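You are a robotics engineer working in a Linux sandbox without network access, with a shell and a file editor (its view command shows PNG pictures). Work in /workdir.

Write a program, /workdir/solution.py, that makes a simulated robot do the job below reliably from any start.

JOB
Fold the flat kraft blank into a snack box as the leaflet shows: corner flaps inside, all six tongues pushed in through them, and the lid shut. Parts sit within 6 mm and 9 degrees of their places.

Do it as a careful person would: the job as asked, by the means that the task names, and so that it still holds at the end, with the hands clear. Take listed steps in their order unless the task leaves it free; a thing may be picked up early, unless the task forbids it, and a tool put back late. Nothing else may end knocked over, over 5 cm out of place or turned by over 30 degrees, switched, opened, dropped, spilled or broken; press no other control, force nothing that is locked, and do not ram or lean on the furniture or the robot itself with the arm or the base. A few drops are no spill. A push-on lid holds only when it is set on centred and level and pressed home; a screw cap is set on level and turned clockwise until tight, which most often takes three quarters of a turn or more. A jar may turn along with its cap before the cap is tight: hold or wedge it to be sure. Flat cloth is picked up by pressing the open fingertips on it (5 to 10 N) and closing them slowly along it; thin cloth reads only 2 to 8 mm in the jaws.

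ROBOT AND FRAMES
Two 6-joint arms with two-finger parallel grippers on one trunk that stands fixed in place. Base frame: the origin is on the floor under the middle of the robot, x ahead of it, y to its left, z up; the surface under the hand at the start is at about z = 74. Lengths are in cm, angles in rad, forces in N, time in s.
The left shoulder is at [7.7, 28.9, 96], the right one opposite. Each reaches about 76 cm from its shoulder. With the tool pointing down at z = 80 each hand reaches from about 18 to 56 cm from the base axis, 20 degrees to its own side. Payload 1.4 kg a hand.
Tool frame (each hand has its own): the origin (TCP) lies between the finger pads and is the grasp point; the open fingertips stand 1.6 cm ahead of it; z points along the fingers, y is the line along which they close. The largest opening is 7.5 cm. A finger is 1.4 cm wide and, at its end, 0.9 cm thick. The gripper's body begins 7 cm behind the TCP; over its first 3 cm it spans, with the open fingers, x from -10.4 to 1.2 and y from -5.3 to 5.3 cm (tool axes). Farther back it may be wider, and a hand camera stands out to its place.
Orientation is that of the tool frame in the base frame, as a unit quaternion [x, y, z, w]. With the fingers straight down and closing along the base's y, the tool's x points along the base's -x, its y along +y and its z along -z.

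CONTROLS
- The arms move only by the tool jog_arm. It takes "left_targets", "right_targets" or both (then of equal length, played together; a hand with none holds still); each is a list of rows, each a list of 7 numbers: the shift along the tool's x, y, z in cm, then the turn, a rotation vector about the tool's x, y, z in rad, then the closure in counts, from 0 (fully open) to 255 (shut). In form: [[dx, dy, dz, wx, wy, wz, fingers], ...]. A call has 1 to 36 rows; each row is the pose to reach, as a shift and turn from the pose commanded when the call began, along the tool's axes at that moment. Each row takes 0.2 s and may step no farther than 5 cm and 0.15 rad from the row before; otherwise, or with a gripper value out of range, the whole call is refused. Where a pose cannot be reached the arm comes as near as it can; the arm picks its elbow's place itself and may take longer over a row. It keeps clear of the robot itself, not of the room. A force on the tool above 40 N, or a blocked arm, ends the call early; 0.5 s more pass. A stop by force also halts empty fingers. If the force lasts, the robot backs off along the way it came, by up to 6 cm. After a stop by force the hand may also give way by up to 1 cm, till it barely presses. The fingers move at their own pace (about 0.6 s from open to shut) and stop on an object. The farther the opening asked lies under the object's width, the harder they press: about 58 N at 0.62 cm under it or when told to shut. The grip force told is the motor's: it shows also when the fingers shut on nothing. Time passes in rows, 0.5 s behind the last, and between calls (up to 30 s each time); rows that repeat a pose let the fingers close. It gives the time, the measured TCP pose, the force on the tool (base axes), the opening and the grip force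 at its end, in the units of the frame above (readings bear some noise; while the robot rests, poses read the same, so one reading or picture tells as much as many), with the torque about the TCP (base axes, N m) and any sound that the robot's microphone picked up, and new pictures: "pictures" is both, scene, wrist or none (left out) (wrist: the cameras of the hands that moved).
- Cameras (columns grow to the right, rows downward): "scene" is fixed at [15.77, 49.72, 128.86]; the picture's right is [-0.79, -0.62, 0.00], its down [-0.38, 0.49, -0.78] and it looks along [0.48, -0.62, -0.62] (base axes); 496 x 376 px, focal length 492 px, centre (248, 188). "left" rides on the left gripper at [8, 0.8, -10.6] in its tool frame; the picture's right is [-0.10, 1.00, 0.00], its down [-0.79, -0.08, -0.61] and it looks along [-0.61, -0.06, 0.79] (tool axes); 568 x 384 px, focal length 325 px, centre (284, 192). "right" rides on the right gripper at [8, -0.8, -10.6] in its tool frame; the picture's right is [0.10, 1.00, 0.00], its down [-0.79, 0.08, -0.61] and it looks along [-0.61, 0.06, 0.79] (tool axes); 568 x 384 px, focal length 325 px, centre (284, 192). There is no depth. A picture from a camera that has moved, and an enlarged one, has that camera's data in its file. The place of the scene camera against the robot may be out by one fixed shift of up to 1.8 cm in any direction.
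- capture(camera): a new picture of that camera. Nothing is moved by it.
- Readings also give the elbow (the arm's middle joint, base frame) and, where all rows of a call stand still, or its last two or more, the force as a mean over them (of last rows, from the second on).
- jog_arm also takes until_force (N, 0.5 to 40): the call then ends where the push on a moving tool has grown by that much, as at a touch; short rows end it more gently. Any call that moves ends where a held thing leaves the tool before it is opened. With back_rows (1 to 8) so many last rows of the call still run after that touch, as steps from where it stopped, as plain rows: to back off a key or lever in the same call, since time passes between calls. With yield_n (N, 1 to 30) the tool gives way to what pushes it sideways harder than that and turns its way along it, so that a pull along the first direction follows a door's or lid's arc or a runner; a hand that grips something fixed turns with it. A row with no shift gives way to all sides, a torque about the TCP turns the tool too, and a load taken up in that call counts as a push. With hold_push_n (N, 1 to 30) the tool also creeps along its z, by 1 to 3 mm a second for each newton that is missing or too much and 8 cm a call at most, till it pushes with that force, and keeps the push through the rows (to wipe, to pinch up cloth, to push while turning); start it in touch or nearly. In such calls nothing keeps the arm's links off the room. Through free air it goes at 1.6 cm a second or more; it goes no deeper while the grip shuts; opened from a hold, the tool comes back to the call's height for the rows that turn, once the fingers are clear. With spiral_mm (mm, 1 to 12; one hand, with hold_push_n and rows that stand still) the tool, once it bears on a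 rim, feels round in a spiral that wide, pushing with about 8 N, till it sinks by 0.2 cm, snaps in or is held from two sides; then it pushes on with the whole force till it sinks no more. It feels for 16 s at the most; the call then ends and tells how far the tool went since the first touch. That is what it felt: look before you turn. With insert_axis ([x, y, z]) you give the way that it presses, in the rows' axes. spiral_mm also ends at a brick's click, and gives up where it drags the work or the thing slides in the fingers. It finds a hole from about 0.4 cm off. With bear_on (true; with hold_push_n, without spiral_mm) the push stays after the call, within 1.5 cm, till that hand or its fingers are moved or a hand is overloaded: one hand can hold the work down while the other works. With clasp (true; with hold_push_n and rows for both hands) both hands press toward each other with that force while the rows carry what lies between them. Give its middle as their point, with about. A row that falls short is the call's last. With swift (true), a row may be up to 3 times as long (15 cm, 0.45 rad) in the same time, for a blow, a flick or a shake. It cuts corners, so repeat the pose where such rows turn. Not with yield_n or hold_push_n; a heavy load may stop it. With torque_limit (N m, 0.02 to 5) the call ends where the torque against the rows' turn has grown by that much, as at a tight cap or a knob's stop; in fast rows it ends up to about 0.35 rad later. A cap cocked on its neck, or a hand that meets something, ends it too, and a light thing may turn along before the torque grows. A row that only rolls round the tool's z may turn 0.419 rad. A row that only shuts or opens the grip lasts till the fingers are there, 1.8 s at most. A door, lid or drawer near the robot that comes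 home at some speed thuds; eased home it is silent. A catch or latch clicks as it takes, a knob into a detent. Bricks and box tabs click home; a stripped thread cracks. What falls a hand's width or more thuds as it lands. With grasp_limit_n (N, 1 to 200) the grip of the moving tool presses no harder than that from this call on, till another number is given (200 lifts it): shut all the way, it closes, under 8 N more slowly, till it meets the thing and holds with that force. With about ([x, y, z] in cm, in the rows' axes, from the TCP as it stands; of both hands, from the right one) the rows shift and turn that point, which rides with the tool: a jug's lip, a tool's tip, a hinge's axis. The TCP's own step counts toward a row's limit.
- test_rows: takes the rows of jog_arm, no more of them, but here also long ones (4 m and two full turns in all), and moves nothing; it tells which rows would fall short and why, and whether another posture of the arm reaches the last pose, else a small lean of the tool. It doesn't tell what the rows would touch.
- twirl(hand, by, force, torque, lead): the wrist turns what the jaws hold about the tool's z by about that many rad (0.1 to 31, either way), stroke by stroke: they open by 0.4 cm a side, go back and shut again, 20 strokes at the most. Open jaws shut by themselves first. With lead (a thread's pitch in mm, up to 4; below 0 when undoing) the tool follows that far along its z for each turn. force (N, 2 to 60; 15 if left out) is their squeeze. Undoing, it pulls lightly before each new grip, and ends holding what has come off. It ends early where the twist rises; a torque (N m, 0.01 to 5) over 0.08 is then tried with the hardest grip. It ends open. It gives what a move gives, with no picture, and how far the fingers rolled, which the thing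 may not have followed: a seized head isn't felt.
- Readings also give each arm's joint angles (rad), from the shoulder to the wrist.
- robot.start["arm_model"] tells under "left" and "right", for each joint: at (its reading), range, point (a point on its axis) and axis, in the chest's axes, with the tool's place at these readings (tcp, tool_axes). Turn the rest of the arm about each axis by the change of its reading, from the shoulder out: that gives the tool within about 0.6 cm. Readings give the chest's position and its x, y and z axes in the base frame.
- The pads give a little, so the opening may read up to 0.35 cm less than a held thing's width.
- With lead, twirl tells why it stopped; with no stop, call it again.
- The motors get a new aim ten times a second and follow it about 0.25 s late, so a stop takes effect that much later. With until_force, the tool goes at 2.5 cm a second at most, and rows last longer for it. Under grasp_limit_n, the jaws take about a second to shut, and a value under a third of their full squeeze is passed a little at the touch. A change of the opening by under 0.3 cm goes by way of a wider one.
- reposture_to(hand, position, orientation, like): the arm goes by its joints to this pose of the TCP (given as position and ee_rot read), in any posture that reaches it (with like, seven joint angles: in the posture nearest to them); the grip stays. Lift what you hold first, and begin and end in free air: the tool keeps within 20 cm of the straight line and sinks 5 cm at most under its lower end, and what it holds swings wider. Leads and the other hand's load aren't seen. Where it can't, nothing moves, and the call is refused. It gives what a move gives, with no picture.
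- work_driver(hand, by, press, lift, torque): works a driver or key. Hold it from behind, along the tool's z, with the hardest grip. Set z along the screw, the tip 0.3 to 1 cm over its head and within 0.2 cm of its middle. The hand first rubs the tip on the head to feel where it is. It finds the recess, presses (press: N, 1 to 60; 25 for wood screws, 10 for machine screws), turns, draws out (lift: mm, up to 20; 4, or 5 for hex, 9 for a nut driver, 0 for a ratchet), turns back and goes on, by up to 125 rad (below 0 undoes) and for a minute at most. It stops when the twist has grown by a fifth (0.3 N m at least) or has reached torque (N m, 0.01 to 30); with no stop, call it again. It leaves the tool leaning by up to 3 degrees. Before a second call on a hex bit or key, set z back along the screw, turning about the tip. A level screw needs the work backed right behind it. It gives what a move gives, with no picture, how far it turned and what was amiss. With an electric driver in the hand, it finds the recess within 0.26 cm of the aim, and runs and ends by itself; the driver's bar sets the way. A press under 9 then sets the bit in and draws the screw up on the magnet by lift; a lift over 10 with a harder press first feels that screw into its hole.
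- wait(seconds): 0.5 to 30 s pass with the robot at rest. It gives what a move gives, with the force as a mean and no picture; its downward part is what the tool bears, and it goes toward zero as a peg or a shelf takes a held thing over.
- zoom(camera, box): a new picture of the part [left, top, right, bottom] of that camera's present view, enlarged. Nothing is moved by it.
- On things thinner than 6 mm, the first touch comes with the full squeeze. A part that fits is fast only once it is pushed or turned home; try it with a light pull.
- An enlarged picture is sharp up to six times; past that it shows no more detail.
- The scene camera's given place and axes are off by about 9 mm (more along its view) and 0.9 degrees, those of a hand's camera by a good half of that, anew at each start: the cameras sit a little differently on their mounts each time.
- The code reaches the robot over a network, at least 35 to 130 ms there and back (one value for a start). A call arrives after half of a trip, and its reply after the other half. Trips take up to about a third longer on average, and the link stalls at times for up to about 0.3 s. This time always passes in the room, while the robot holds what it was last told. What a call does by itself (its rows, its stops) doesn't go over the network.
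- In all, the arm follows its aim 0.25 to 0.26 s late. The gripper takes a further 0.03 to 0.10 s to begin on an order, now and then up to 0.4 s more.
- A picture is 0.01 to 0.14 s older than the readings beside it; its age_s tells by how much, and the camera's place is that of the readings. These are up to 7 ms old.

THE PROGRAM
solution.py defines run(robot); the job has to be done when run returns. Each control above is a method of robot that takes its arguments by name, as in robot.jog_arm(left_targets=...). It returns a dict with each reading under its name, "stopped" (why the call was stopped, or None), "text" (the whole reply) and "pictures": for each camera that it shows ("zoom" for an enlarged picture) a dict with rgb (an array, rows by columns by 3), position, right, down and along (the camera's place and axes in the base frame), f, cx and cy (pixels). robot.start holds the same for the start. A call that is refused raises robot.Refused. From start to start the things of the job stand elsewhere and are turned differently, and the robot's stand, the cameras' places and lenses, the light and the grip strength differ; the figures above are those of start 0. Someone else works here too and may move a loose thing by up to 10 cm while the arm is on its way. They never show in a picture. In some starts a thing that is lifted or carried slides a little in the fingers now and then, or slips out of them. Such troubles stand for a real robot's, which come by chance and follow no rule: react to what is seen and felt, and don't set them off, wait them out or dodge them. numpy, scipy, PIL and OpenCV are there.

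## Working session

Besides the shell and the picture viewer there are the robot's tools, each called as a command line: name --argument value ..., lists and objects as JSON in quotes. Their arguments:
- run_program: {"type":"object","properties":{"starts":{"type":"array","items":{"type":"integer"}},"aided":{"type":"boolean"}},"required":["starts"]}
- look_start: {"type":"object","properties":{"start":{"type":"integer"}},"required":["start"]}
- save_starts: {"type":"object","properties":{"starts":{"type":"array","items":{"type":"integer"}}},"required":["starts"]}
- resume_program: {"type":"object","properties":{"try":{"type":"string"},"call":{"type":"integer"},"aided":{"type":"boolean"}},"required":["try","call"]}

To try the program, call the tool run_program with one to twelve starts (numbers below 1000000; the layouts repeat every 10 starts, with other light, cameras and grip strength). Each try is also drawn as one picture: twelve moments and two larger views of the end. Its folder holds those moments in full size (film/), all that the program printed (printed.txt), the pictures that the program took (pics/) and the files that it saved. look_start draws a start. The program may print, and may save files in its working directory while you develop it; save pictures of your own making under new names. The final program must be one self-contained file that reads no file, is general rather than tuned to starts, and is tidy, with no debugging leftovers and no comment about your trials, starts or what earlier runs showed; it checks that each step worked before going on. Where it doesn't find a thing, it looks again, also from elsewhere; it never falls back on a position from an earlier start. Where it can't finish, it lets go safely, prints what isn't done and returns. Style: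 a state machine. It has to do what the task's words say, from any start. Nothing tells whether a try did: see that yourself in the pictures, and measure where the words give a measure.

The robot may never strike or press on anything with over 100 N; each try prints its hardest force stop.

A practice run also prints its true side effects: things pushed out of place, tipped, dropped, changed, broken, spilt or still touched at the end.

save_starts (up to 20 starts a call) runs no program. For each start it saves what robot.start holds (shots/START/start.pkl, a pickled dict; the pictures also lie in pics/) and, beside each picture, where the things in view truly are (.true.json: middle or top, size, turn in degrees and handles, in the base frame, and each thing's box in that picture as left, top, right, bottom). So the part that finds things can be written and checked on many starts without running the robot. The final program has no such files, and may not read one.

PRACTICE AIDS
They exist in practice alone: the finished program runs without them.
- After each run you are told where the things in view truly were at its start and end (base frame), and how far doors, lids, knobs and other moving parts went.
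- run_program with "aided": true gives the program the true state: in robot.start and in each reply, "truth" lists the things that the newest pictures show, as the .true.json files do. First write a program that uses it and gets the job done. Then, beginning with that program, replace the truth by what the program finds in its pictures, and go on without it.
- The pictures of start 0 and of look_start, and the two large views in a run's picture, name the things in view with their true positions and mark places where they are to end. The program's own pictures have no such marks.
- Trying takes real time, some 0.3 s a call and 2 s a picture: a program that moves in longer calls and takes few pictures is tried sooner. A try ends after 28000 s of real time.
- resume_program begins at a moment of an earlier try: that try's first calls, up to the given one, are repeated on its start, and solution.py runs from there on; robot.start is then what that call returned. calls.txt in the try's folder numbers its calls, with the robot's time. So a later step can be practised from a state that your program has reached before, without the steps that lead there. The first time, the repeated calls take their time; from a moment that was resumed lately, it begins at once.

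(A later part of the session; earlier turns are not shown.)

run_program --starts '[40,41,42,43,44,45,46,47,48,49]' --aided true

```text
start 40: the program ran to its end; ended at 1745 s after 956 calls; force stops 0; side effects: none; picture: runs/077_start40/film.png
truly, at the start (base frame, cm): kraft snack box middle [52.2, -5.7, 74.0], turned 25.0 degrees; kraft snack box left lid tongue middle [34.6, 10.1, 74.4], turned to -0.0 degrees (shut 36.0, open 0.0); kraft snack box left lid corner flap middle [33.3, 13.4, 74.3], turned to -0.0 degrees (shut 90.0, open 0.0); kraft snack box left lid skirt middle [36.5, 6.8, 74.3], turned to 12.0 degrees (shut 90.0, open 0.0); kraft snack box left front tongue middle [43.4, -14.1, 75.0], turned to -0.0 degrees (shut 65.0, open 0.0); kraft snack box lid lip middle [41.5, 17.2, 74.4], turned to 12.0 degrees (shut 90.0, open 0.0); large gold collar middle [43.5, -30.0, 75.7], turned -90.0 degrees; kraft snack box lid middle [44.6, 10.6, 74.0], turned to -0.0 degrees (shut 90.0, open 0.0); kraft snack box left front corner flap middle [47.1, -17.5, 74.7], turned to -0.0 degrees (shut 90.0, open 0.0); kraft snack box left wall middle [43.2, -9.8, 74.7], turned to 12.0 degrees (shut 90.0, open 0.0); kraft snack box left back tongue middle [40.1, -7.0, 75.0], turned to -0.0 degrees (shut 65.0, open 0.0); kraft snack box left back corner flap middle [40.9, -1.5, 74.0], turned to 0.0 degrees (shut 90.0, open 0.0); kraft snack box back wall middle [48.4, 2.4, 74.0], turned to -0.0 degrees (shut 90.0, open 0.0); kraft snack box right lid corner flap middle [49.7, 21.1, 74.3], turned to -0.0 degrees (shut 90.0, open 0.0); kraft snack box right lid tongue middle [51.4, 17.9, 74.4], turned to -0.0 degrees (shut 36.0, open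 0.0); kraft snack box right lid skirt middle [52.7, 14.4, 74.3], turned to 12.0 degrees (shut 90.0, open 0.0)
truly, at the end (base frame, cm): kraft snack box middle [46.8, 1.1, 74.0], turned 179.0 degrees; large gold collar middle [43.5, -30.0, 75.7], turned -90.0 degrees; kraft snack box right lid tongue middle [39.6, 5.1, 78.6], turned to 33.0 degrees (shut 36.0, open 0.0); kraft snack box lid lip middle [46.9, 7.2, 78.9], turned to 83.4 degrees (shut 90.0, open 0.0); kraft snack box front wall middle [46.9, 6.9, 77.2], turned to 88.7 degrees (shut 90.0, open 0.0); kraft snack box right lid skirt middle [39.2, 1.3, 79.0], turned to 90.0 degrees (shut 90.0, open 0.0); kraft snack box right wall middle [39.9, 1.3, 77.1], turned to 90.4 degrees (shut 90.0, open 0.0); kraft snack box right back corner flap middle [39.9, -2.8, 76.9], turned to 90.0 degrees (shut 90.0, open 0.0); kraft snack box back wall middle [46.6, -4.6, 77.3], turned to 89.0 degrees (shut 90.0, open 0.0); kraft snack box lid middle [46.8, 1.2, 80.4], turned to 91.3 degrees (shut 90.0, open 0.0); kraft tape roll middle [54.5, 34.5, 75.8], turned -90.0 degrees; kraft snack box left lid corner flap middle [54.3, 5.4, 78.8], turned to 91.1 degrees (shut 90.0, open 0.0); kraft snack box left lid tongue middle [54.2, 4.7, 78.6], turned to 33.9 degrees (shut 36.0, open 0.0); tower base middle [44.5, -49.5, 75.7], turned -90.0 degrees; kraft snack box left lid skirt middle [54.4, 1.0, 79.0], turned to 86.0 degrees (shut 90.0, open 0.0); small gold collar middle [61.0, -32.5, 75.5], turned -90.0 degrees
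truly, parts that move: kraft snack box left lid tongue turns from 36 (shut) to 0 (open) degrees: -0 at the start, -0 to 75.6 on the way, 33.9 at the end; kraft snack box left lid corner flap turns from 90 (shut) to 0 (open) degrees: -0 at the start, -0.1 to 161.4 on the way, 91.1 at the end; kraft snack box left lid skirt turns from 90 (shut) to 0 (open) degrees: 12 at the start, 12 to 154.5 on the way, 86 at the end; kraft snack box left front tongue turns from 65 (shut) to 0 (open) degrees: -0 at the start, -0 to 90 on the way, 70 at the end; kraft snack box lid lip turns from 90 (shut) to 0 (open) degrees: 12 at the start, 0 to 91.7 on the way, 83.4 at the end; kraft snack box lid turns from 90 (shut) to 0 (open) degrees: -0 at the start, -2.7 to 91.3 on the way, 91.3 at the end; kraft snack box left front corner flap turns from 90 (shut) to 0 (open) degrees: -0 at the start, -0 to 157.6 on the way, 90 at the end; kraft snack box left wall turns from 90 (shut) to 0 (open) degrees: 12 at the start, 12 to 137.9 on the way, 90.3 at the end

start 41: the program ran to its end; ended at 1627 s after 881 calls; force stops 0; side effects: none; picture: runs/077_start41/film.png
truly, at the start (base frame, cm): kraft snack box middle [54.8, -3.7, 74.0], turned 19.0 degrees; kraft snack box left lid corner flap middle [38.0, 17.2, 74.3], turned to -0.0 degrees (shut 90.0, open 0.0); kraft snack box left lid tongue middle [39.0, 13.8, 74.4], turned to -0.0 degrees (shut 36.0, open 0.0); kraft snack box left lid skirt middle [40.5, 10.3, 74.3], turned to 12.0 degrees (shut 90.0, open 0.0); kraft snack box lid lip middle [46.6, 20.2, 74.4], turned to 12.0 degrees (shut 90.0, open 0.0); kraft snack box left front tongue middle [45.2, -11.2, 75.0], turned to -0.0 degrees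 (shut 65.0, open 0.0); kraft snack box left front corner flap middle [48.5, -15.0, 74.7], turned to -0.0 degrees (shut 90.0, open 0.0); kraft snack box lid middle [49.0, 13.3, 74.0], turned to -0.0 degrees (shut 90.0, open 0.0); kraft snack box left wall middle [45.5, -6.9, 74.7], turned to 12.0 degrees (shut 90.0, open 0.0); kraft snack box left back tongue middle [42.6, -3.8, 75.0], turned to -0.0 degrees (shut 65.0, open 0.0); kraft snack box left back corner flap middle [44.1, 1.6, 74.0], turned to 0.0 degrees (shut 90.0, open 0.0); large gold collar middle [53.5, -25.0, 75.7], turned -90.0 degrees; kraft snack box right lid corner flap middle [55.2, 23.1, 74.3], turned to -0.0 degrees (shut 90.0, open 0.0); kraft snack box back wall middle [51.9, 4.7, 74.0], turned to -0.0 degrees (shut 90.0, open 0.0); kraft snack box right lid tongue middle [56.5, 19.8, 74.4], turned to -0.0 degrees (shut 36.0, open 0.0); kraft snack box right lid skirt middle [57.4, 16.2, 74.3], turned to 12.0 degrees (shut 90.0, open 0.0)
truly, at the end (base frame, cm): kraft snack box right lid tongue middle [44.7, 8.7, 78.6], turned to 34.9 degrees (shut 36.0, open 0.0); kraft snack box right lid skirt middle [44.4, 5.0, 79.0], turned to 90.1 degrees (shut 90.0, open 0.0); kraft snack box lid lip middle [51.9, 11.0, 78.9], turned to 83.4 degrees (shut 90.0, open 0.0); large gold collar middle [53.5, -25.0, 75.7], turned -90.0 degrees; kraft snack box right wall middle [45.0, 4.9, 77.1], turned to 90.3 degrees (shut 90.0, open 0.0); kraft snack box front wall middle [51.9, 10.6, 77.2], turned to 88.7 degrees (shut 90.0, open 0.0); kraft snack box lid middle [51.9, 4.9, 80.4], turned to 91.3 degrees (shut 90.0, open 0.0); kraft snack box right back corner flap middle [45.1, 0.9, 76.9], turned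 to 90.0 degrees (shut 90.0, open 0.0); kraft snack box left lid corner flap middle [59.3, 9.2, 78.8], turned to 90.7 degrees (shut 90.0, open 0.0); kraft snack box left lid tongue middle [59.2, 8.6, 78.6], turned to 31.8 degrees (shut 36.0, open 0.0); kraft snack box back wall middle [51.9, -0.9, 77.3], turned to 89.0 degrees (shut 90.0, open 0.0); tower base middle [54.5, -44.5, 75.7], turned -90.0 degrees; kraft snack box left lid skirt middle [59.5, 4.9, 79.0], turned to 88.7 degrees (shut 90.0, open 0.0); kraft tape roll middle [64.5, 39.5, 75.8], turned -90.0 degrees; small gold collar middle [71.0, -27.5, 75.5], turned -90.0 degrees
truly, parts that move: kraft snack box left lid corner flap turns from 90 (shut) to 0 (open) degrees: -0 at the start, -0.1 to 160.6 on the way, 90.7 at the end; kraft snack box left lid tongue turns from 36 (shut) to 0 (open) degrees: -0 at the start, -0 to 73.2 on the way, 31.8 at the end; kraft snack box left lid skirt turns from 90 (shut) to 0 (open) degrees: 12 at the start, 12 to 150 on the way, 88.7 at the end; kraft snack box lid lip turns from 90 (shut) to 0 (open) degrees: 12 at the start, 0 to 91.6 on the way, 83.4 at the end; kraft snack box left front tongue turns from 65 (shut) to 0 (open) degrees: -0 at the start, -0 to 90.7 on the way, 24.3 at the end; kraft snack box left front corner flap turns from 90 (shut) to 0 (open) degrees: -0 at the start, -0.1 to 151 on the way, 89.8 at the end; kraft snack box lid turns from 90 (shut) to 0 (open) degrees: -0 at the start, -10.2 to 91.4 on the way, 91.3 at the end; kraft snack box left wall turns from 90 (shut) to 0 (open) degrees: 12 at the start, 12 to 138.3 on the way, 90.2 at the end

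start 42: the program ran to its end; ended at 1645 s after 902 calls; force stops 0; side effects: none; picture: runs/077_start42/film.png
truly, at the start (base frame, cm): kraft snack box middle [55.7, -0.2, 74.0], turned 23.0 degrees; kraft snack box left lid corner flap middle [37.5, 19.5, 74.3], turned to -0.0 degrees (shut 90.0, open 0.0); kraft snack box left lid tongue middle [38.7, 16.1, 74.4], turned to -0.0 degrees (shut 36.0, open 0.0); kraft snack box left lid skirt middle [40.5, 12.8, 74.3], turned to 12.0 degrees (shut 90.0, open 0.0); kraft snack box left front tongue middle [46.6, -8.3, 75.0], turned to -0.0 degrees (shut 65.0, open 0.0); kraft snack box left back tongue middle [43.6, -1.1, 75.0], turned to -0.0 degrees (shut 65.0, open 0.0); kraft snack box lid lip middle [45.8, 23.0, 74.4], turned to 12.0 degrees (shut 90.0, open 0.0); kraft snack box left wall middle [46.7, -4.1, 74.7], turned to 11.9 degrees (shut 90.0, open 0.0); kraft snack box left front corner flap middle [50.2, -11.9, 74.7], turned to -0.0 degrees (shut 90.0, open 0.0); kraft snack box left back corner flap middle [44.6, 4.3, 74.0], turned to 0.0 degrees (shut 90.0, open 0.0); kraft snack box lid middle [48.7, 16.3, 74.0], turned to -0.0 degrees (shut 90.0, open 0.0); large gold collar middle [53.5, -25.0, 75.7], turned -90.0 degrees; kraft snack box back wall middle [52.2, 8.0, 74.0], turned to -0.0 degrees (shut 90.0, open 0.0); kraft snack box right lid corner flap middle [54.2, 26.6, 74.3], turned to -0.0 degrees (shut 90.0, open 0.0); kraft snack box right lid tongue middle [55.7, 23.4, 74.4], turned to -0.0 degrees (shut 36.0, open 0.0); kraft snack box right lid skirt middle [56.9, 19.8, 74.3], turned to 12.0 degrees (shut 90.0, open 0.0)
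truly, at the end (base frame, cm): kraft snack box right lid tongue middle [44.2, 10.5, 78.6], turned to 34.1 degrees (shut 36.0, open 0.0); kraft snack box right lid skirt middle [43.8, 6.8, 79.0], turned to 87.9 degrees (shut 90.0, open 0.0); kraft snack box right wall middle [44.5, 6.7, 77.1], turned to 90.3 degrees (shut 90.0, open 0.0); kraft snack box lid lip middle [51.6, 12.7, 78.9], turned to 83.5 degrees (shut 90.0, open 0.0); kraft snack box front wall middle [51.6, 12.3, 77.2], turned to 88.6 degrees (shut 90.0, open 0.0); large gold collar middle [53.5, -25.0, 75.7], turned -90.0 degrees; kraft snack box lid middle [51.4, 6.6, 80.4], turned to 91.3 degrees (shut 90.0, open 0.0); kraft snack box right back corner flap middle [44.5, 2.7, 76.9], turned to 89.9 degrees (shut 90.0, open 0.0); kraft snack box left lid corner flap middle [58.9, 10.8, 78.8], turned to 90.6 degrees (shut 90.0, open 0.0); kraft snack box left lid tongue middle [58.8, 10.1, 78.6], turned to 28.5 degrees (shut 36.0, open 0.0); kraft snack box back wall middle [51.2, 0.8, 77.3], turned to 89.0 degrees (shut 90.0, open 0.0); kraft snack box left lid skirt middle [59.0, 6.4, 79.0], turned to 89.1 degrees (shut 90.0, open 0.0); tower base middle [54.5, -44.5, 75.7], turned -90.0 degrees; kraft snack box left wall middle [58.4, 6.4, 77.1], turned to 87.5 degrees (shut 90.0, open 0.0); kraft tape roll middle [64.5, 39.5, 75.8], turned -90.0 degrees; small gold collar middle [71.0, -27.5, 75.5], turned -90.0 degrees
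truly, parts that move: kraft snack box left lid corner flap turns from 90 (shut) to 0 (open) degrees: -0 at the start, -0.1 to 162.5 on the way, 90.6 at the end; kraft snack box left lid tongue turns from 36 (shut) to 0 (open) degrees: -0 at the start, -0 to 77.3 on the way, 28.5 at the end; kraft snack box left lid skirt turns from 90 (shut) to 0 (open) degrees: 12 at the start, 12 to 149.9 on the way, 89.1 at the end; kraft snack box left front tongue turns from 65 (shut) to 0 (open) degrees: -0 at the start, -0 to 81.1 on the way, 65 at the end; kraft snack box left back tongue turns from 65 (shut) to 0 (open) degrees: -0 at the start, -0 to 88.4 on the way, 66 at the end; kraft snack box lid lip turns from 90 (shut) to 0 (open) degrees: 12 at the start, -0.1 to 91.6 on the way, 83.5 at the end; kraft snack box left wall turns from 90 (shut) to 0 (open) degrees: 11.9 at the start, 11.9 to 139.3 on the way, 87.5 at the end; kraft snack box left front corner flap turns from 90 (shut) to 0 (open) degrees: -0 at the start, -0.1 to 152.4 on the way, 89.5 at the end

start 43: the program ran to its end; ended at 1470 s after 807 calls; force stops 0; side effects: none; picture: runs/077_start43/film.png
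truly, at the start (base frame, cm): kraft snack box middle [48.0, 4.7, 74.0], turned 7.0 degrees; kraft snack box left lid skirt middle [36.9, 21.4, 74.3], turned to 12.0 degrees (shut 90.0, open 0.0); kraft snack box left lid tongue middle [36.1, 25.1, 74.4], turned to -0.0 degrees (shut 36.0, open 0.0); kraft snack box left front tongue middle [37.1, -0.6, 75.0], turned to -0.0 degrees (shut 65.0, open 0.0); kraft snack box left front corner flap middle [39.6, -5.0, 74.7], turned to -0.0 degrees (shut 90.0, open 0.0); kraft snack box left lid corner flap middle [35.8, 28.6, 74.3], turned to -0.0 degrees (shut 90.0, open 0.0); kraft snack box left back corner flap middle [38.6, 12.1, 74.0], turned to 0.0 degrees (shut 90.0, open 0.0); kraft snack box left wall middle [38.3, 3.5, 74.7], turned to 12.0 degrees (shut 90.0, open 0.0); kraft snack box left back tongue middle [36.1, 7.1, 75.0], turned to -0.0 degrees (shut 65.0, open 0.0); kraft snack box lid middle [45.8, 22.6, 74.0], turned to -0.0 degrees (shut 90.0, open 0.0); kraft snack box lid lip middle [44.8, 29.8, 74.4], turned to 12.0 degrees (shut 90.0, open 0.0); kraft snack box back wall middle [46.9, 13.6, 74.0], turned to -0.0 degrees (shut 90.0, open 0.0); large gold collar middle [43.5, -20.0, 75.7], turned -90.0 degrees; kraft snack box front wall middle [49.2, -4.0, 74.7], turned to 12.0 degrees (shut 90.0, open 0.0); kraft snack box right lid skirt middle [54.6, 23.7, 74.3], turned to 12.0 degrees (shut 90.0, open 0.0); kraft snack box right lid tongue middle [54.5, 27.4, 74.4], turned to -0.0 degrees (shut 36.0, open 0.0)
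truly, at the end (base frame, cm): kraft snack box middle [45.9, 8.6, 74.0], turned 178.0 degrees; kraft snack box right lid corner flap middle [38.7, 13.2, 78.8], turned to 91.7 degrees (shut 90.0, open 0.0); large gold collar middle [43.5, -20.0, 75.7], turned -90.0 degrees; kraft snack box right lid skirt middle [38.4, 8.8, 79.0], turned to 89.7 degrees (shut 90.0, open 0.0); kraft snack box lid lip middle [46.1, 14.7, 78.9], turned to 83.4 degrees (shut 90.0, open 0.0); kraft snack box right wall middle [39.1, 8.8, 77.1], turned to 90.2 degrees (shut 90.0, open 0.0); kraft snack box front wall middle [46.1, 14.3, 77.2], turned to 88.6 degrees (shut 90.0, open 0.0); kraft snack box lid middle [45.9, 8.6, 80.4], turned to 91.3 degrees (shut 90.0, open 0.0); kraft snack box right back corner flap middle [39.0, 4.7, 76.9], turned to 89.7 degrees (shut 90.0, open 0.0); tower base middle [44.5, -39.5, 75.7], turned -90.0 degrees; kraft snack box left lid corner flap middle [53.4, 12.8, 78.8], turned to 91.4 degrees (shut 90.0, open 0.0); kraft snack box left lid tongue middle [53.4, 12.1, 78.5], turned to 34.0 degrees (shut 36.0, open 0.0); kraft snack box back wall middle [45.8, 2.8, 77.3], turned to 89.0 degrees (shut 90.0, open 0.0); kraft snack box left lid skirt middle [53.6, 8.3, 79.0], turned to 85.0 degrees (shut 90.0, open 0.0); small gold collar middle [61.0, -22.5, 75.5], turned -90.0 degrees; kraft tape roll middle [54.5, 44.5, 75.8], turned -90.0 degrees
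truly, parts that move: kraft snack box left lid skirt turns from 90 (shut) to 0 (open) degrees: 12 at the start, 12 to 151 on the way, 85 at the end; kraft snack box left lid tongue turns from 36 (shut) to 0 (open) degrees: -0 at the start, -0 to 73.5 on the way, 34 at the end; kraft snack box left front tongue turns from 65 (shut) to 0 (open) degrees: -0 at the start, -0 to 84 on the way, 66.5 at the end; kraft snack box left front corner flap turns from 90 (shut) to 0 (open) degrees: -0 at the start, -0 to 151.5 on the way, 89.9 at the end; kraft snack box left lid corner flap turns from 90 (shut) to 0 (open) degrees: -0 at the start, -0.1 to 158.8 on the way, 91.4 at the end; kraft snack box left back corner flap turns from 90 (shut) to 0 (open) degrees: 0 at the start, 0 to 151.9 on the way, 89.9 at the end; kraft snack box left wall turns from 90 (shut) to 0 (open) degrees: 12 at the start, 12 to 138.5 on the way, 90.3 at the end; kraft snack box left back tongue turns from 65 (shut) to 0 (open) degrees: -0 at the start, -0 to 87.8 on the way, 67.3 at the end

start 44: the program ran to its end; ended at 1636 s after 921 calls; force stops 0; side effects: none; picture: runs/077_start44/film.png
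truly, at the start (base frame, cm): kraft snack box middle [54.1, -5.1, 74.0], turned 41.0 degrees; kraft snack box left lid corner flap middle [30.7, 8.1, 74.3], turned to -0.0 degrees (shut 90.0, open 0.0); kraft snack box left lid tongue middle [32.9, 5.3, 74.4], turned to -0.0 degrees (shut 36.0, open 0.0); kraft snack box lid lip middle [37.6, 14.0, 74.4], turned to 12.0 degrees (shut 90.0, open 0.0); kraft snack box left back tongue middle [42.8, -9.7, 75.0], turned to -0.0 degrees (shut 65.0, open 0.0); kraft snack box left lid skirt middle [35.6, 2.6, 74.3], turned to 12.0 degrees (shut 90.0, open 0.0); kraft snack box left front tongue middle [47.9, -15.6, 75.0], turned to -0.0 degrees (shut 65.0, open 0.0); kraft snack box lid middle [42.4, 8.5, 74.0], turned to -0.0 degrees (shut 90.0, open 0.0); kraft snack box left wall middle [46.6, -11.6, 74.7], turned to 11.9 degrees (shut 90.0, open 0.0); kraft snack box right lid corner flap middle [44.5, 19.9, 74.3], turned to -0.0 degrees (shut 90.0, open 0.0); kraft snack box left back corner flap middle [42.1, -4.2, 74.0], turned to 0.0 degrees (shut 90.0, open 0.0); kraft snack box right lid tongue middle [47.0, 17.3, 74.4], turned to -0.0 degrees (shut 36.0, open 0.0); kraft snack box left front corner flap middle [52.4, -17.9, 74.7], turned to -0.0 degrees (shut 90.0, open 0.0); kraft snack box right lid skirt middle [49.2, 14.3, 74.3], turned to 12.0 degrees (shut 90.0, open 0.0); kraft snack box back wall middle [48.3, 1.6, 74.0], turned to -0.0 degrees (shut 90.0, open 0.0); large gold collar middle [53.5, -30.0, 75.7], turned -90.0 degrees
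truly, at the end (base frame, cm): kraft snack box middle [50.9, 2.1, 74.0], turned 178.0 degrees; kraft snack box right front tongue middle [44.8, 6.1, 79.2], turned to 65.5 degrees (shut 65.0, open 0.0); kraft snack box right lid corner flap middle [43.4, -1.7, 90.6], turned to 90.9 degrees (shut 90.0, open 0.0); kraft snack box right lid tongue middle [43.5, -1.6, 90.0], turned to 20.4 degrees (shut 36.0, open 0.0); kraft snack box right lid skirt middle [43.2, -2.0, 86.2], turned to 90.8 degrees (shut 90.0, open 0.0); kraft snack box right front corner flap middle [44.2, 5.2, 77.1], turned to 90.1 degrees (shut 90.0, open 0.0); large gold collar middle [53.5, -30.0, 75.7], turned -90.0 degrees; kraft snack box lid middle [50.7, -3.7, 86.3], turned to 3.4 degrees (shut 90.0, open 0.0); kraft snack box right back tongue middle [44.6, -1.7, 79.3], turned to 66.8 degrees (shut 65.0, open 0.0); kraft snack box front wall middle [51.1, 7.9, 77.2], turned to 88.2 degrees (shut 90.0, open 0.0); kraft snack box right wall middle [44.0, 2.3, 77.1], turned to 90.4 degrees (shut 90.0, open 0.0); kraft snack box lid lip middle [50.8, -2.1, 92.3], turned to 84.0 degrees (shut 90.0, open 0.0); kraft snack box right back corner flap middle [44.0, -1.8, 76.9], turned to 90.1 degrees (shut 90.0, open 0.0); kraft snack box back wall middle [50.7, -3.7, 77.3], turned to 88.2 degrees (shut 90.0, open 0.0); kraft snack box left front tongue middle [57.5, 5.8, 79.3], turned to 68.9 degrees (shut 65.0, open 0.0); kraft snack box left lid corner flap middle [58.1, -2.2, 90.6], turned to 92.8 degrees (shut 90.0, open 0.0)
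truly, parts that move: kraft snack box left lid corner flap turns from 90 (shut) to 0 (open) degrees: -0 at the start, -0.1 to 162.6 on the way, 92.8 at the end; kraft snack box left lid tongue turns from 36 (shut) to 0 (open) degrees: -0 at the start, -0 to 75.9 on the way, 40.1 at the end; kraft snack box lid lip turns from 90 (shut) to 0 (open) degrees: 12 at the start, 0 to 91.6 on the way, 84 at the end; kraft snack box left back tongue turns from 65 (shut) to 0 (open) degrees: -0 at the start, -0 to 99 on the way, 66 at the end; kraft snack box left lid skirt turns from 90 (shut) to 0 (open) degrees: 12 at the start, 12 to 152.6 on the way, 85.5 at the end; kraft snack box left front tongue turns from 65 (shut) to 0 (open) degrees: -0 at the start, -0 to 89 on the way, 68.9 at the end; kraft snack box lid turns from 90 (shut) to 0 (open) degrees: -0 at the start, -10.7 to 17.7 on the way, 3.4 at the end; kraft snack box left wall turns from 90 (shut) to 0 (open) degrees: 11.9 at the start, 11.9 to 137.6 on the way, 87.1 at the end

start 45: the program ran to its end; ended at 1592 s after 872 calls; force stops 0; side effects: none; picture: runs/077_start45/film.png
truly, at the start (base frame, cm): kraft snack box middle [50.4, -12.8, 74.0], turned 2.0 degrees; kraft snack box left lid skirt middle [40.8, 4.8, 74.3], turned to 12.0 degrees (shut 90.0, open 0.0); kraft snack box left lid tongue middle [40.3, 8.6, 74.4], turned to -0.0 degrees (shut 36.0, open 0.0); kraft snack box left front tongue middle [39.0, -17.1, 75.0], turned to -0.0 degrees (shut 65.0, open 0.0); kraft snack box left back tongue middle [38.7, -9.3, 75.0], turned to -0.0 degrees (shut 65.0, open 0.0); kraft snack box left front corner flap middle [41.1, -21.7, 74.7], turned to -0.0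 degrees (shut 90.0, open 0.0); kraft snack box left back corner flap middle [41.6, -4.6, 74.0], turned to 0.0 degrees (shut 90.0, open 0.0); kraft snack box left lid corner flap middle [40.3, 12.1, 74.3], turned to -0.0 degrees (shut 90.0, open 0.0); kraft snack box left wall middle [40.5, -13.1, 74.7], turned to 12.0 degrees (shut 90.0, open 0.0); kraft snack box front wall middle [50.7, -21.5, 74.7], turned to 12.0 degrees (shut 90.0, open 0.0); kraft snack box lid middle [49.7, 5.2, 74.0], turned to -0.0 degrees (shut 90.0, open 0.0); large gold collar middle [48.5, -35.0, 75.7], turned -90.0 degrees; kraft snack box back wall middle [50.0, -3.9, 74.0], turned to -0.0 degrees (shut 90.0, open 0.0); kraft snack box lid lip middle [49.4, 12.5, 74.4], turned to 12.0 degrees (shut 90.0, open 0.0); kraft snack box right front corner flap middle [60.3, -21.0, 74.7], turned to -0.0 degrees (shut 90.0, open 0.0); kraft snack box right lid skirt middle [58.6, 5.5, 74.3], turned to 12.0 degrees (shut 90.0, open 0.0)
truly, at the end (base frame, cm): kraft snack box middle [45.9, -1.2, 74.0], turned 178.0 degrees; kraft snack box right lid corner flap middle [38.5, -5.1, 90.7], turned to 93.4 degrees (shut 90.0, open 0.0); kraft snack box right lid tongue middle [38.7, -4.8, 90.0], turned to 47.3 degrees (shut 36.0, open 0.0); kraft snack box right lid skirt middle [38.2, -5.3, 86.3], turned to 90.0 degrees (shut 90.0, open 0.0); kraft snack box lid middle [45.7, -7.0, 86.3], turned to 2.4 degrees (shut 90.0, open 0.0); kraft snack box lid lip middle [45.8, -5.5, 92.4], turned to 83.1 degrees (shut 90.0, open 0.0); kraft snack box right back corner flap middle [39.0, -5.0, 76.9], turned to 89.6 degrees (shut 90.0, open 0.0); large gold collar middle [48.5, -35.0, 75.7], turned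 -90.0 degrees; kraft snack box back wall middle [45.7, -7.0, 77.3], turned to 88.2 degrees (shut 90.0, open 0.0); kraft snack box right front corner flap middle [39.3, 2.0, 77.1], turned to 89.8 degrees (shut 90.0, open 0.0); kraft snack box front wall middle [46.1, 4.6, 77.2], turned to 88.2 degrees (shut 90.0, open 0.0); kraft snack box left lid corner flap middle [53.1, -5.6, 90.7], turned to 92.3 degrees (shut 90.0, open 0.0); kraft snack box left lid tongue middle [53.0, -5.4, 90.0], turned to 41.6 degrees (shut 36.0, open 0.0); kraft snack box right wall middle [39.0, -0.9, 77.1], turned to 90.1 degrees (shut 90.0, open 0.0); kraft snack box left lid skirt middle [53.3, -5.9, 86.3], turned to 89.1 degrees (shut 90.0, open 0.0); kraft snack box left back tongue middle [52.0, -5.3, 79.2], turned to 65.5 degrees (shut 65.0, open 0.0)
truly, parts that move: kraft snack box left lid skirt turns from 90 (shut) to 0 (open) degrees: 12 at the start, 12 to 151.3 on the way, 89.1 at the end; kraft snack box left lid tongue turns from 36 (shut) to 0 (open) degrees: -0 at the start, -0 to 74.3 on the way, 41.6 at the end; kraft snack box left front tongue turns from 65 (shut) to 0 (open) degrees: -0 at the start, -0 to 90.3 on the way, 67.4 at the end; kraft snack box left back tongue turns from 65 (shut) to 0 (open) degrees: -0 at the start, -0 to 87.3 on the way, 65.5 at the end; kraft snack box left front corner flap turns from 90 (shut) to 0 (open) degrees: -0 at the start, -0 to 151 on the way, 89.8 at the end; kraft snack box left back corner flap turns from 90 (shut) to 0 (open) degrees: 0 at the start, 0 to 144.6 on the way, 89.7 at the end; kraft snack box left lid corner flap turns from 90 (shut) to 0 (open) degrees: -0 at the start, -0.1 to 161.3 on the way, 92.3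 at the end; kraft snack box left wall turns from 90 (shut) to 0 (open) degrees: 12 at the start, 12 to 137.6 on the way, 90.2 at the end

start 46: the program ran to its end; ended at 1576 s after 903 calls; force stops 0; side effects: none; picture: runs/077_start46/film.png
truly, at the start (base frame, cm): kraft snack box middle [52.7, -11.2, 74.0], turned 24.0 degrees; kraft snack box left lid corner flap middle [34.0, 8.1, 74.3], turned to -0.0 degrees (shut 90.0, open 0.0); kraft snack box left lid tongue middle [35.4, 4.8, 74.4], turned to -0.0 degrees (shut 36.0, open 0.0); kraft snack box left lid skirt middle [37.2, 1.5, 74.3], turned to 12.0 degrees (shut 90.0, open 0.0); kraft snack box lid lip middle [42.3, 11.9, 74.4], turned to 12.0 degrees (shut 90.0, open 0.0); kraft snack box lid middle [45.3, 5.2, 74.0], turned to -0.0 degrees (shut 90.0, open 0.0); kraft snack box left back tongue middle [40.5, -12.4, 75.0], turned to -0.0 degrees (shut 65.0, open 0.0); kraft snack box left back corner flap middle [41.5, -6.9, 74.0], turned to 0.0 degrees (shut 90.0, open 0.0); kraft snack box left front tongue middle [43.7, -19.5, 75.0], turned to -0.0 degrees (shut 65.0, open 0.0); kraft snack box left wall middle [43.7, -15.2, 74.7], turned to 12.0 degrees (shut 90.0, open 0.0); kraft snack box back wall middle [49.0, -3.1, 74.0], turned to -0.0 degrees (shut 90.0, open 0.0); kraft snack box left front corner flap middle [47.4, -23.0, 74.7], turned to -0.0 degrees (shut 90.0, open 0.0); kraft snack box right lid corner flap middle [50.6, 15.6, 74.3], turned to -0.0 degrees (shut 90.0, open 0.0); kraft snack box right lid tongue middle [52.2, 12.4, 74.4], turned to -0.0 degrees (shut 36.0, open 0.0); kraft snack box right lid skirt middle [53.5, 8.9, 74.3], turned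 to 12.0 degrees (shut 90.0, open 0.0); large gold collar middle [48.5, -35.0, 75.7], turned -90.0 degrees
truly, at the end (base frame, cm): kraft snack box middle [46.4, -1.7, 74.0], turned 177.0 degrees; kraft snack box right lid corner flap middle [39.0, -5.6, 90.7], turned to 94.5 degrees (shut 90.0, open 0.0); kraft snack box right lid tongue middle [39.1, -5.4, 90.0], turned to 39.9 degrees (shut 36.0, open 0.0); kraft snack box right lid skirt middle [38.7, -5.8, 86.3], turned to 90.7 degrees (shut 90.0, open 0.0); kraft snack box lid middle [46.2, -7.6, 86.3], turned to 2.3 degrees (shut 90.0, open 0.0); kraft snack box lid lip middle [46.2, -6.1, 92.3], turned to 84.1 degrees (shut 90.0, open 0.0); kraft snack box right back tongue middle [40.1, -5.3, 79.2], turned to 65.3 degrees (shut 65.0, open 0.0); kraft snack box right back corner flap middle [39.5, -5.5, 76.9], turned to 89.8 degrees (shut 90.0, open 0.0); large gold collar middle [48.5, -35.0, 75.7], turned -90.0 degrees; kraft snack box back wall middle [46.2, -7.5, 77.3], turned to 88.2 degrees (shut 90.0, open 0.0); kraft snack box left lid corner flap middle [53.5, -6.3, 90.7], turned to 95.7 degrees (shut 90.0, open 0.0); kraft snack box left lid tongue middle [53.5, -6.0, 90.0], turned to 43.7 degrees (shut 36.0, open 0.0); kraft snack box right wall middle [39.5, -1.4, 77.1], turned to 90.3 degrees (shut 90.0, open 0.0); kraft snack box left lid skirt middle [53.8, -6.5, 86.3], turned to 87.6 degrees (shut 90.0, open 0.0); kraft snack box left back tongue middle [52.4, -5.9, 79.3], turned to 67.9 degrees (shut 65.0, open 0.0); kraft snack box right front corner flap middle [39.8, 1.5, 77.1], turned to 89.9 degrees (shut 90.0, open 0.0)
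truly, parts that move: kraft snack box left lid corner flap turns from 90 (shut) to 0 (open) degrees: -0 at the start, -0.1 to 162.5 on the way, 95.7 at the end; kraft snack box left lid tongue turns from 36 (shut) to 0 (open) degrees: -0 at the start, -0 to 80.1 on the way, 43.7 at the end; kraft snack box left lid skirt turns from 90 (shut) to 0 (open) degrees: 12 at the start, 12 to 151.9 on the way, 87.6 at the end; kraft snack box lid lip turns from 90 (shut) to 0 (open) degrees: 12 at the start, 0 to 91.7 on the way, 84.1 at the end; kraft snack box lid turns from 90 (shut) to 0 (open) degrees: -0 at the start, -6.3 to 16.9 on the way, 2.3 at the end; kraft snack box left back tongue turns from 65 (shut) to 0 (open) degrees: -0 at the start, -0 to 98.7 on the way, 67.9 at the end; kraft snack box left back corner flap turns from 90 (shut) to 0 (open) degrees: 0 at the start, 0 to 145.7 on the way, 90.3 at the end; kraft snack box left front tongue turns from 65 (shut) to 0 (open) degrees: -0 at the start, -0 to 81 on the way, 67 at the end

start 47: the program ran to its end; ended at 1509 s after 843 calls; force stops 0; side effects: none; picture: runs/077_start47/film.png
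truly, at the start (base frame, cm): kraft snack box middle [44.6, -4.2, 74.0], turned -1.0 degrees; kraft snack box left front corner flap middle [34.7, -12.6, 74.7], turned to -0.0 degrees (shut 90.0, open 0.0); kraft snack box left front tongue middle [32.9, -7.8, 75.0], turned to -0.0 degrees (shut 65.0, open 0.0); kraft snack box left wall middle [34.7, -4.0, 74.7], turned to 11.9 degrees (shut 90.0, open 0.0); kraft snack box front wall middle [44.3, -13.0, 74.7], turned to 11.8 degrees (shut 90.0, open 0.0); kraft snack box left back tongue middle [33.1, 0.0, 75.0], turned to -0.0 degrees (shut 65.0, open 0.0); kraft snack box left lid skirt middle [36.1, 13.9, 74.3], turned to 12.0 degrees (shut 90.0, open 0.0); kraft snack box left back corner flap middle [36.3, 4.5, 74.0], turned to 0.0 degrees (shut 90.0, open 0.0); kraft snack box left lid tongue middle [35.9, 17.7, 74.4], turned to -0.0 degrees (shut 36.0, open 0.0); kraft snack box left lid corner flap middle [36.1, 21.2, 74.3], turned to -0.0 degrees (shut 90.0, open 0.0); large gold collar middle [43.5, -30.0, 75.7], turned -90.0 degrees; kraft snack box back wall middle [44.8, 4.7, 74.0], turned to -0.0 degrees (shut 90.0, open 0.0); kraft snack box lid middle [45.0, 13.7, 74.0], turned to -0.0 degrees (shut 90.0, open 0.0); kraft snack box right front corner flap middle [54.0, -13.1, 74.7], turned to -0.0 degrees (shut 90.0, open 0.0); kraft snack box lid lip middle [45.2, 21.0, 74.4], turned to 12.0 degrees (shut 90.0, open 0.0); kraft snack box right front tongue middle [56.0, -8.4, 75.0], turned to -0.0 degrees (shut 65.0, open 0.0)
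truly, at the end (base frame, cm): kraft snack box middle [47.2, 0.0, 74.0], turned 178.0 degrees; large gold collar middle [43.5, -30.0, 75.7], turned -90.0 degrees; kraft snack box right lid corner flap middle [40.0, 4.6, 78.8], turned to 89.2 degrees (shut 90.0, open 0.0); kraft snack box right lid tongue middle [39.8, 4.0, 78.5], turned to 41.2 degrees (shut 36.0, open 0.0); kraft snack box lid lip middle [47.4, 6.1, 78.9], turned to 83.1 degrees (shut 90.0, open 0.0); kraft snack box right back corner flap middle [40.4, -3.9, 76.9], turned to 89.8 degrees (shut 90.0, open 0.0); kraft snack box front wall middle [47.4, 5.8, 77.2], turned to 88.7 degrees (shut 90.0, open 0.0); kraft snack box right lid skirt middle [39.4, 0.2, 79.0], turned to 77.9 degrees (shut 90.0, open 0.0); kraft snack box back wall middle [47.1, -5.8, 77.3], turned to 89.0 degrees (shut 90.0, open 0.0); kraft snack box right wall middle [40.4, 0.2, 77.1], turned to 90.2 degrees (shut 90.0, open 0.0); kraft tape roll middle [54.5, 34.5, 75.8], turned -90.0 degrees; kraft snack box lid middle [47.3, 0.1, 80.4], turned to 91.3 degrees (shut 90.0, open 0.0); kraft snack box left lid corner flap middle [54.7, 4.2, 78.8], turned to 91.5 degrees (shut 90.0, open 0.0); kraft snack box left lid tongue middle [54.6, 3.6, 78.5], turned to 39.4 degrees (shut 36.0, open 0.0); tower base middle [44.5, -49.5, 75.7], turned -90.0 degrees; small gold collar middle [61.0, -32.5, 75.5], turned -90.0 degrees
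truly, parts that move: kraft snack box left front corner flap turns from 90 (shut) to 0 (open) degrees: -0 at the start, -0.1 to 149.5 on the way, 89.9 at the end; kraft snack box left front tongue turns from 65 (shut) to 0 (open) degrees: -0 at the start, -0 to 93.6 on the way, 66 at the end; kraft snack box left wall turns from 90 (shut) to 0 (open) degrees: 11.9 at the start, 11.8 to 136.9 on the way, 90.2 at the end; kraft snack box front wall turns from 90 (shut) to 0 (open) degrees: 11.8 at the start, 0.2 to 91.1 on the way, 88.7 at the end; kraft snack box left back tongue turns from 65 (shut) to 0 (open) degrees: -0 at the start, -0 to 91.2 on the way, 66.6 at the end; kraft snack box left lid skirt turns from 90 (shut) to 0 (open) degrees: 12 at the start, 12 to 147.6 on the way, 88.5 at the end; kraft snack box left back corner flap turns from 90 (shut) to 0 (open) degrees: 0 at the start, 0 to 149.3 on the way, 89.8 at the end; kraft snack box left lid tongue turns from 36 (shut) to 0 (open) degrees: -0 at the start, -0 to 94.6 on the way, 39.4 at the end

start 48: the program ran to its end; ended at 1478 s after 815 calls; force stops 0; side effects: none; picture: runs/077_start48/film.png
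truly, at the start (base frame, cm): kraft snack box middle [51.2, -1.0, 74.0], turned 6.0 degrees; kraft snack box left lid skirt middle [40.5, 16.0, 74.3], turned to 12.0 degrees (shut 90.0, open 0.0); kraft snack box left lid tongue middle [39.9, 19.7, 74.4], turned to -0.0 degrees (shut 36.0, open 0.0); kraft snack box left front corner flap middle [42.4, -10.5, 74.7], turned to -0.0 degrees (shut 90.0, open 0.0); kraft snack box left lid corner flap middle [39.7, 23.3, 74.3], turned to -0.0 degrees (shut 90.0, open 0.0); kraft snack box left back tongue middle [39.3, 1.8, 75.0], turned to -0.0 degrees (shut 65.0, open 0.0); kraft snack box left back corner flap middle [42.0, 6.6, 74.0], turned to 0.0 degrees (shut 90.0, open 0.0); large gold collar middle [48.5, -25.0, 75.7], turned -90.0 degrees; kraft snack box left front tongue middle [40.1, -6.0, 75.0], turned to -0.0 degrees (shut 65.0, open 0.0); kraft snack box left wall middle [41.4, -2.0, 74.7], turned to 12.0 degrees (shut 90.0, open 0.0); kraft snack box lid middle [49.5, 16.9, 74.0], turned to -0.0 degrees (shut 90.0, open 0.0); kraft snack box front wall middle [52.0, -9.7, 74.7], turned to 12.0 degrees (shut 90.0, open 0.0); kraft snack box back wall middle [50.3, 7.9, 74.0], turned to -0.0 degrees (shut 90.0, open 0.0); kraft snack box lid lip middle [48.7, 24.1, 74.4], turned to 12.0 degrees (shut 90.0, open 0.0); kraft snack box right lid skirt middle [58.4, 17.7, 74.3], turned to 12.0 degrees (shut 90.0, open 0.0); kraft snack box right lid tongue middle [58.3, 21.5, 74.4], turned to -0.0 degrees (shut 36.0, open 0.0)
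truly, at the end (base frame, cm): kraft snack box middle [47.2, 4.8, 74.0], turned 177.0 degrees; kraft snack box right lid corner flap middle [40.0, 9.5, 78.8], turned to 91.5 degrees (shut 90.0, open 0.0); kraft snack box right lid tongue middle [39.9, 8.9, 78.5], turned to 38.1 degrees (shut 36.0, open 0.0); large gold collar middle [48.5, -25.0, 75.7], turned -90.0 degrees; kraft snack box lid lip middle [47.5, 10.9, 78.9], turned to 83.1 degrees (shut 90.0, open 0.0); kraft snack box right lid skirt middle [39.5, 5.1, 79.0], turned to 82.4 degrees (shut 90.0, open 0.0); kraft snack box front wall middle [47.5, 10.5, 77.2], turned to 88.7 degrees (shut 90.0, open 0.0); kraft snack box right wall middle [40.3, 5.1, 77.1], turned to 90.3 degrees (shut 90.0, open 0.0); kraft snack box lid middle [47.2, 4.8, 80.4], turned to 91.3 degrees (shut 90.0, open 0.0); kraft snack box right back corner flap middle [40.3, 1.0, 76.9], turned to 90.0 degrees (shut 90.0, open 0.0); kraft snack box left lid corner flap middle [54.8, 8.9, 78.8], turned to 90.6 degrees (shut 90.0, open 0.0); kraft snack box left lid tongue middle [54.8, 8.2, 78.5], turned to 37.2 degrees (shut 36.0, open 0.0); kraft snack box back wall middle [46.9, -1.0, 77.3], turned to 89.0 degrees (shut 90.0, open 0.0); tower base middle [49.5, -44.5, 75.7], turned -90.0 degrees; kraft snack box left lid skirt middle [54.9, 4.4, 79.0], turned to 82.4 degrees (shut 90.0, open 0.0); kraft tape roll middle [59.5, 39.5, 75.8], turned -90.0 degrees
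truly, parts that move: kraft snack box left lid skirt turns from 90 (shut) to 0 (open) degrees: 12 at the start, 12 to 154.3 on the way, 82.4 at the end; kraft snack box left lid tongue turns from 36 (shut) to 0 (open) degrees: -0 at the start, -0 to 72.7 on the way, 37.2 at the end; kraft snack box left front corner flap turns from 90 (shut) to 0 (open) degrees: -0 at the start, -0 to 152.2 on the way, 89.9 at the end; kraft snack box left lid corner flap turns from 90 (shut) to 0 (open) degrees: -0 at the start, -0.1 to 163.3 on the way, 90.6 at the end; kraft snack box left back tongue turns from 65 (shut) to 0 (open) degrees: -0 at the start, -0 to 92 on the way, 67.7 at the end; kraft snack box left back corner flap turns from 90 (shut) to 0 (open) degrees: 0 at the start, 0 to 146.8 on the way, 89.8 at the end; kraft snack box left front tongue turns from 65 (shut) to 0 (open) degrees: -0 at the start, -0 to 86 on the way, 66.3 at the end; kraft snack box left wall turns from 90 (shut) to 0 (open) degrees: 12 at the start, 12 to 139.1 on the way, 90.2 at the end

start 49: the program ran to its end; ended at 1730 s after 933 calls; force stops 0; side effects: none; picture: runs/077_start49/film.png
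truly, at the start (base frame, cm): kraft snack box middle [45.8, -3.4, 74.0], turned -21.0 degrees; kraft snack box front wall middle [42.6, -11.6, 74.7], turned to 12.0 degrees (shut 90.0, open 0.0); large gold collar middle [43.5, -25.0, 75.7], turned -90.0 degrees; kraft snack box left front corner flap middle [33.7, -7.9, 74.7], turned to -0.0 degrees (shut 90.0, open 0.0); kraft snack box left back tongue middle [36.4, 4.5, 75.0], turned to -0.0 degrees (shut 65.0, open 0.0); kraft snack box left front tongue middle [33.6, -2.8, 75.0], turned to -0.0 degrees (shut 65.0, open 0.0); kraft snack box left wall middle [36.6, 0.2, 74.7], turned to 12.0 degrees (shut 90.0, open 0.0); kraft snack box right front corner flap middle [51.6, -14.9, 74.7], turned to -0.0 degrees (shut 90.0, open 0.0); kraft snack box left back corner flap middle [41.0, 7.6, 74.0], turned to 0.0 degrees (shut 90.0, open 0.0); kraft snack box left lid skirt middle [44.0, 16.6, 74.3], turned to 12.0 degrees (shut 90.0, open 0.0); kraft snack box right front tongue middle [55.1, -11.2, 75.0], turned to -0.0 degrees (shut 65.0, open 0.0); kraft snack box left lid tongue middle [45.0, 20.2, 74.4], turned to -0.0 degrees (shut 36.0, open 0.0); kraft snack box right wall middle [54.9, -7.0, 74.7], turned to 12.0 degrees (shut 90.0, open 0.0); kraft snack box back wall middle [49.0, 4.9, 74.0], turned to -0.0 degrees (shut 90.0, open 0.0); kraft snack box left lid corner flap middle [46.5, 23.4, 74.3], turned to -0.0 degrees (shut 90.0, open 0.0); kraft snack box lid middle [52.3, 13.4, 74.0], turned to -0.0 degrees (shut 90.0, open 0.0)
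truly, at the end (base frame, cm): kraft snack box middle [46.7, 6.2, 74.0], turned 180.0 degrees; large gold collar middle [43.5, -25.0, 75.7], turned -90.0 degrees; kraft snack box right lid tongue middle [39.5, 10.0, 78.6], turned to 34.2 degrees (shut 36.0, open 0.0); kraft snack box lid lip middle [46.8, 12.2, 78.9], turned to 83.3 degrees (shut 90.0, open 0.0); kraft snack box right lid skirt middle [39.2, 6.2, 79.0], turned to 89.9 degrees (shut 90.0, open 0.0); kraft snack box front wall middle [46.8, 11.9, 77.2], turned to 88.8 degrees (shut 90.0, open 0.0); kraft snack box right wall middle [39.8, 6.2, 77.1], turned to 90.3 degrees (shut 90.0, open 0.0); kraft snack box lid middle [46.7, 6.2, 80.4], turned to 91.4 degrees (shut 90.0, open 0.0); kraft snack box right back corner flap middle [40.0, 2.1, 76.9], turned to 90.0 degrees (shut 90.0, open 0.0); kraft snack box left lid corner flap middle [54.1, 10.5, 78.8], turned to 92.0 degrees (shut 90.0, open 0.0); tower base middle [44.5, -44.5, 75.7], turned -90.0 degrees; kraft snack box left lid tongue middle [54.1, 9.9, 78.5], turned to 36.3 degrees (shut 36.0, open 0.0); kraft snack box back wall middle [46.7, 0.4, 77.3], turned to 88.9 degrees (shut 90.0, open 0.0); kraft tape roll middle [54.5, 39.5, 75.8], turned -90.0 degrees; kraft snack box left lid skirt middle [54.4, 6.1, 79.0], turned to 84.6 degrees (shut 90.0, open 0.0); small gold collar middle [61.0, -27.5, 75.5], turned -90.0 degrees
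truly, parts that move: kraft snack box front wall turns from 90 (shut) to 0 (open) degrees: 12 at the start, 0.4 to 91.1 on the way, 88.8 at the end; kraft snack box left front corner flap turns from 90 (shut) to 0 (open) degrees: -0 at the start, -0.1 to 153.8 on the way, 90 at the end; kraft snack box left back tongue turns from 65 (shut) to 0 (open) degrees: -0 at the start, -0 to 85.8 on the way, 67.8 at the end; kraft snack box left front tongue turns from 65 (shut) to 0 (open) degrees: -0 at the start, -0 to 84.7 on the way, 64.3 at the end; kraft snack box left wall turns from 90 (shut) to 0 (open) degrees: 12 at the start, 12 to 139.6 on the way, 90.4 at the end; kraft snack box right front corner flap turns from 90 (shut) to 0 (open) degrees: -0 at the start, -0 to 150.8 on the way, 90 at the end; kraft snack box left back corner flap turns from 90 (shut) to 0 (open) degrees: 0 at the start, 0 to 153.3 on the way, 90 at the end; kraft snack box left lid skirt turns from 90 (shut) to 0 (open) degrees: 12 at the start, 12 to 150.4 on the way, 84.6 at the end
```

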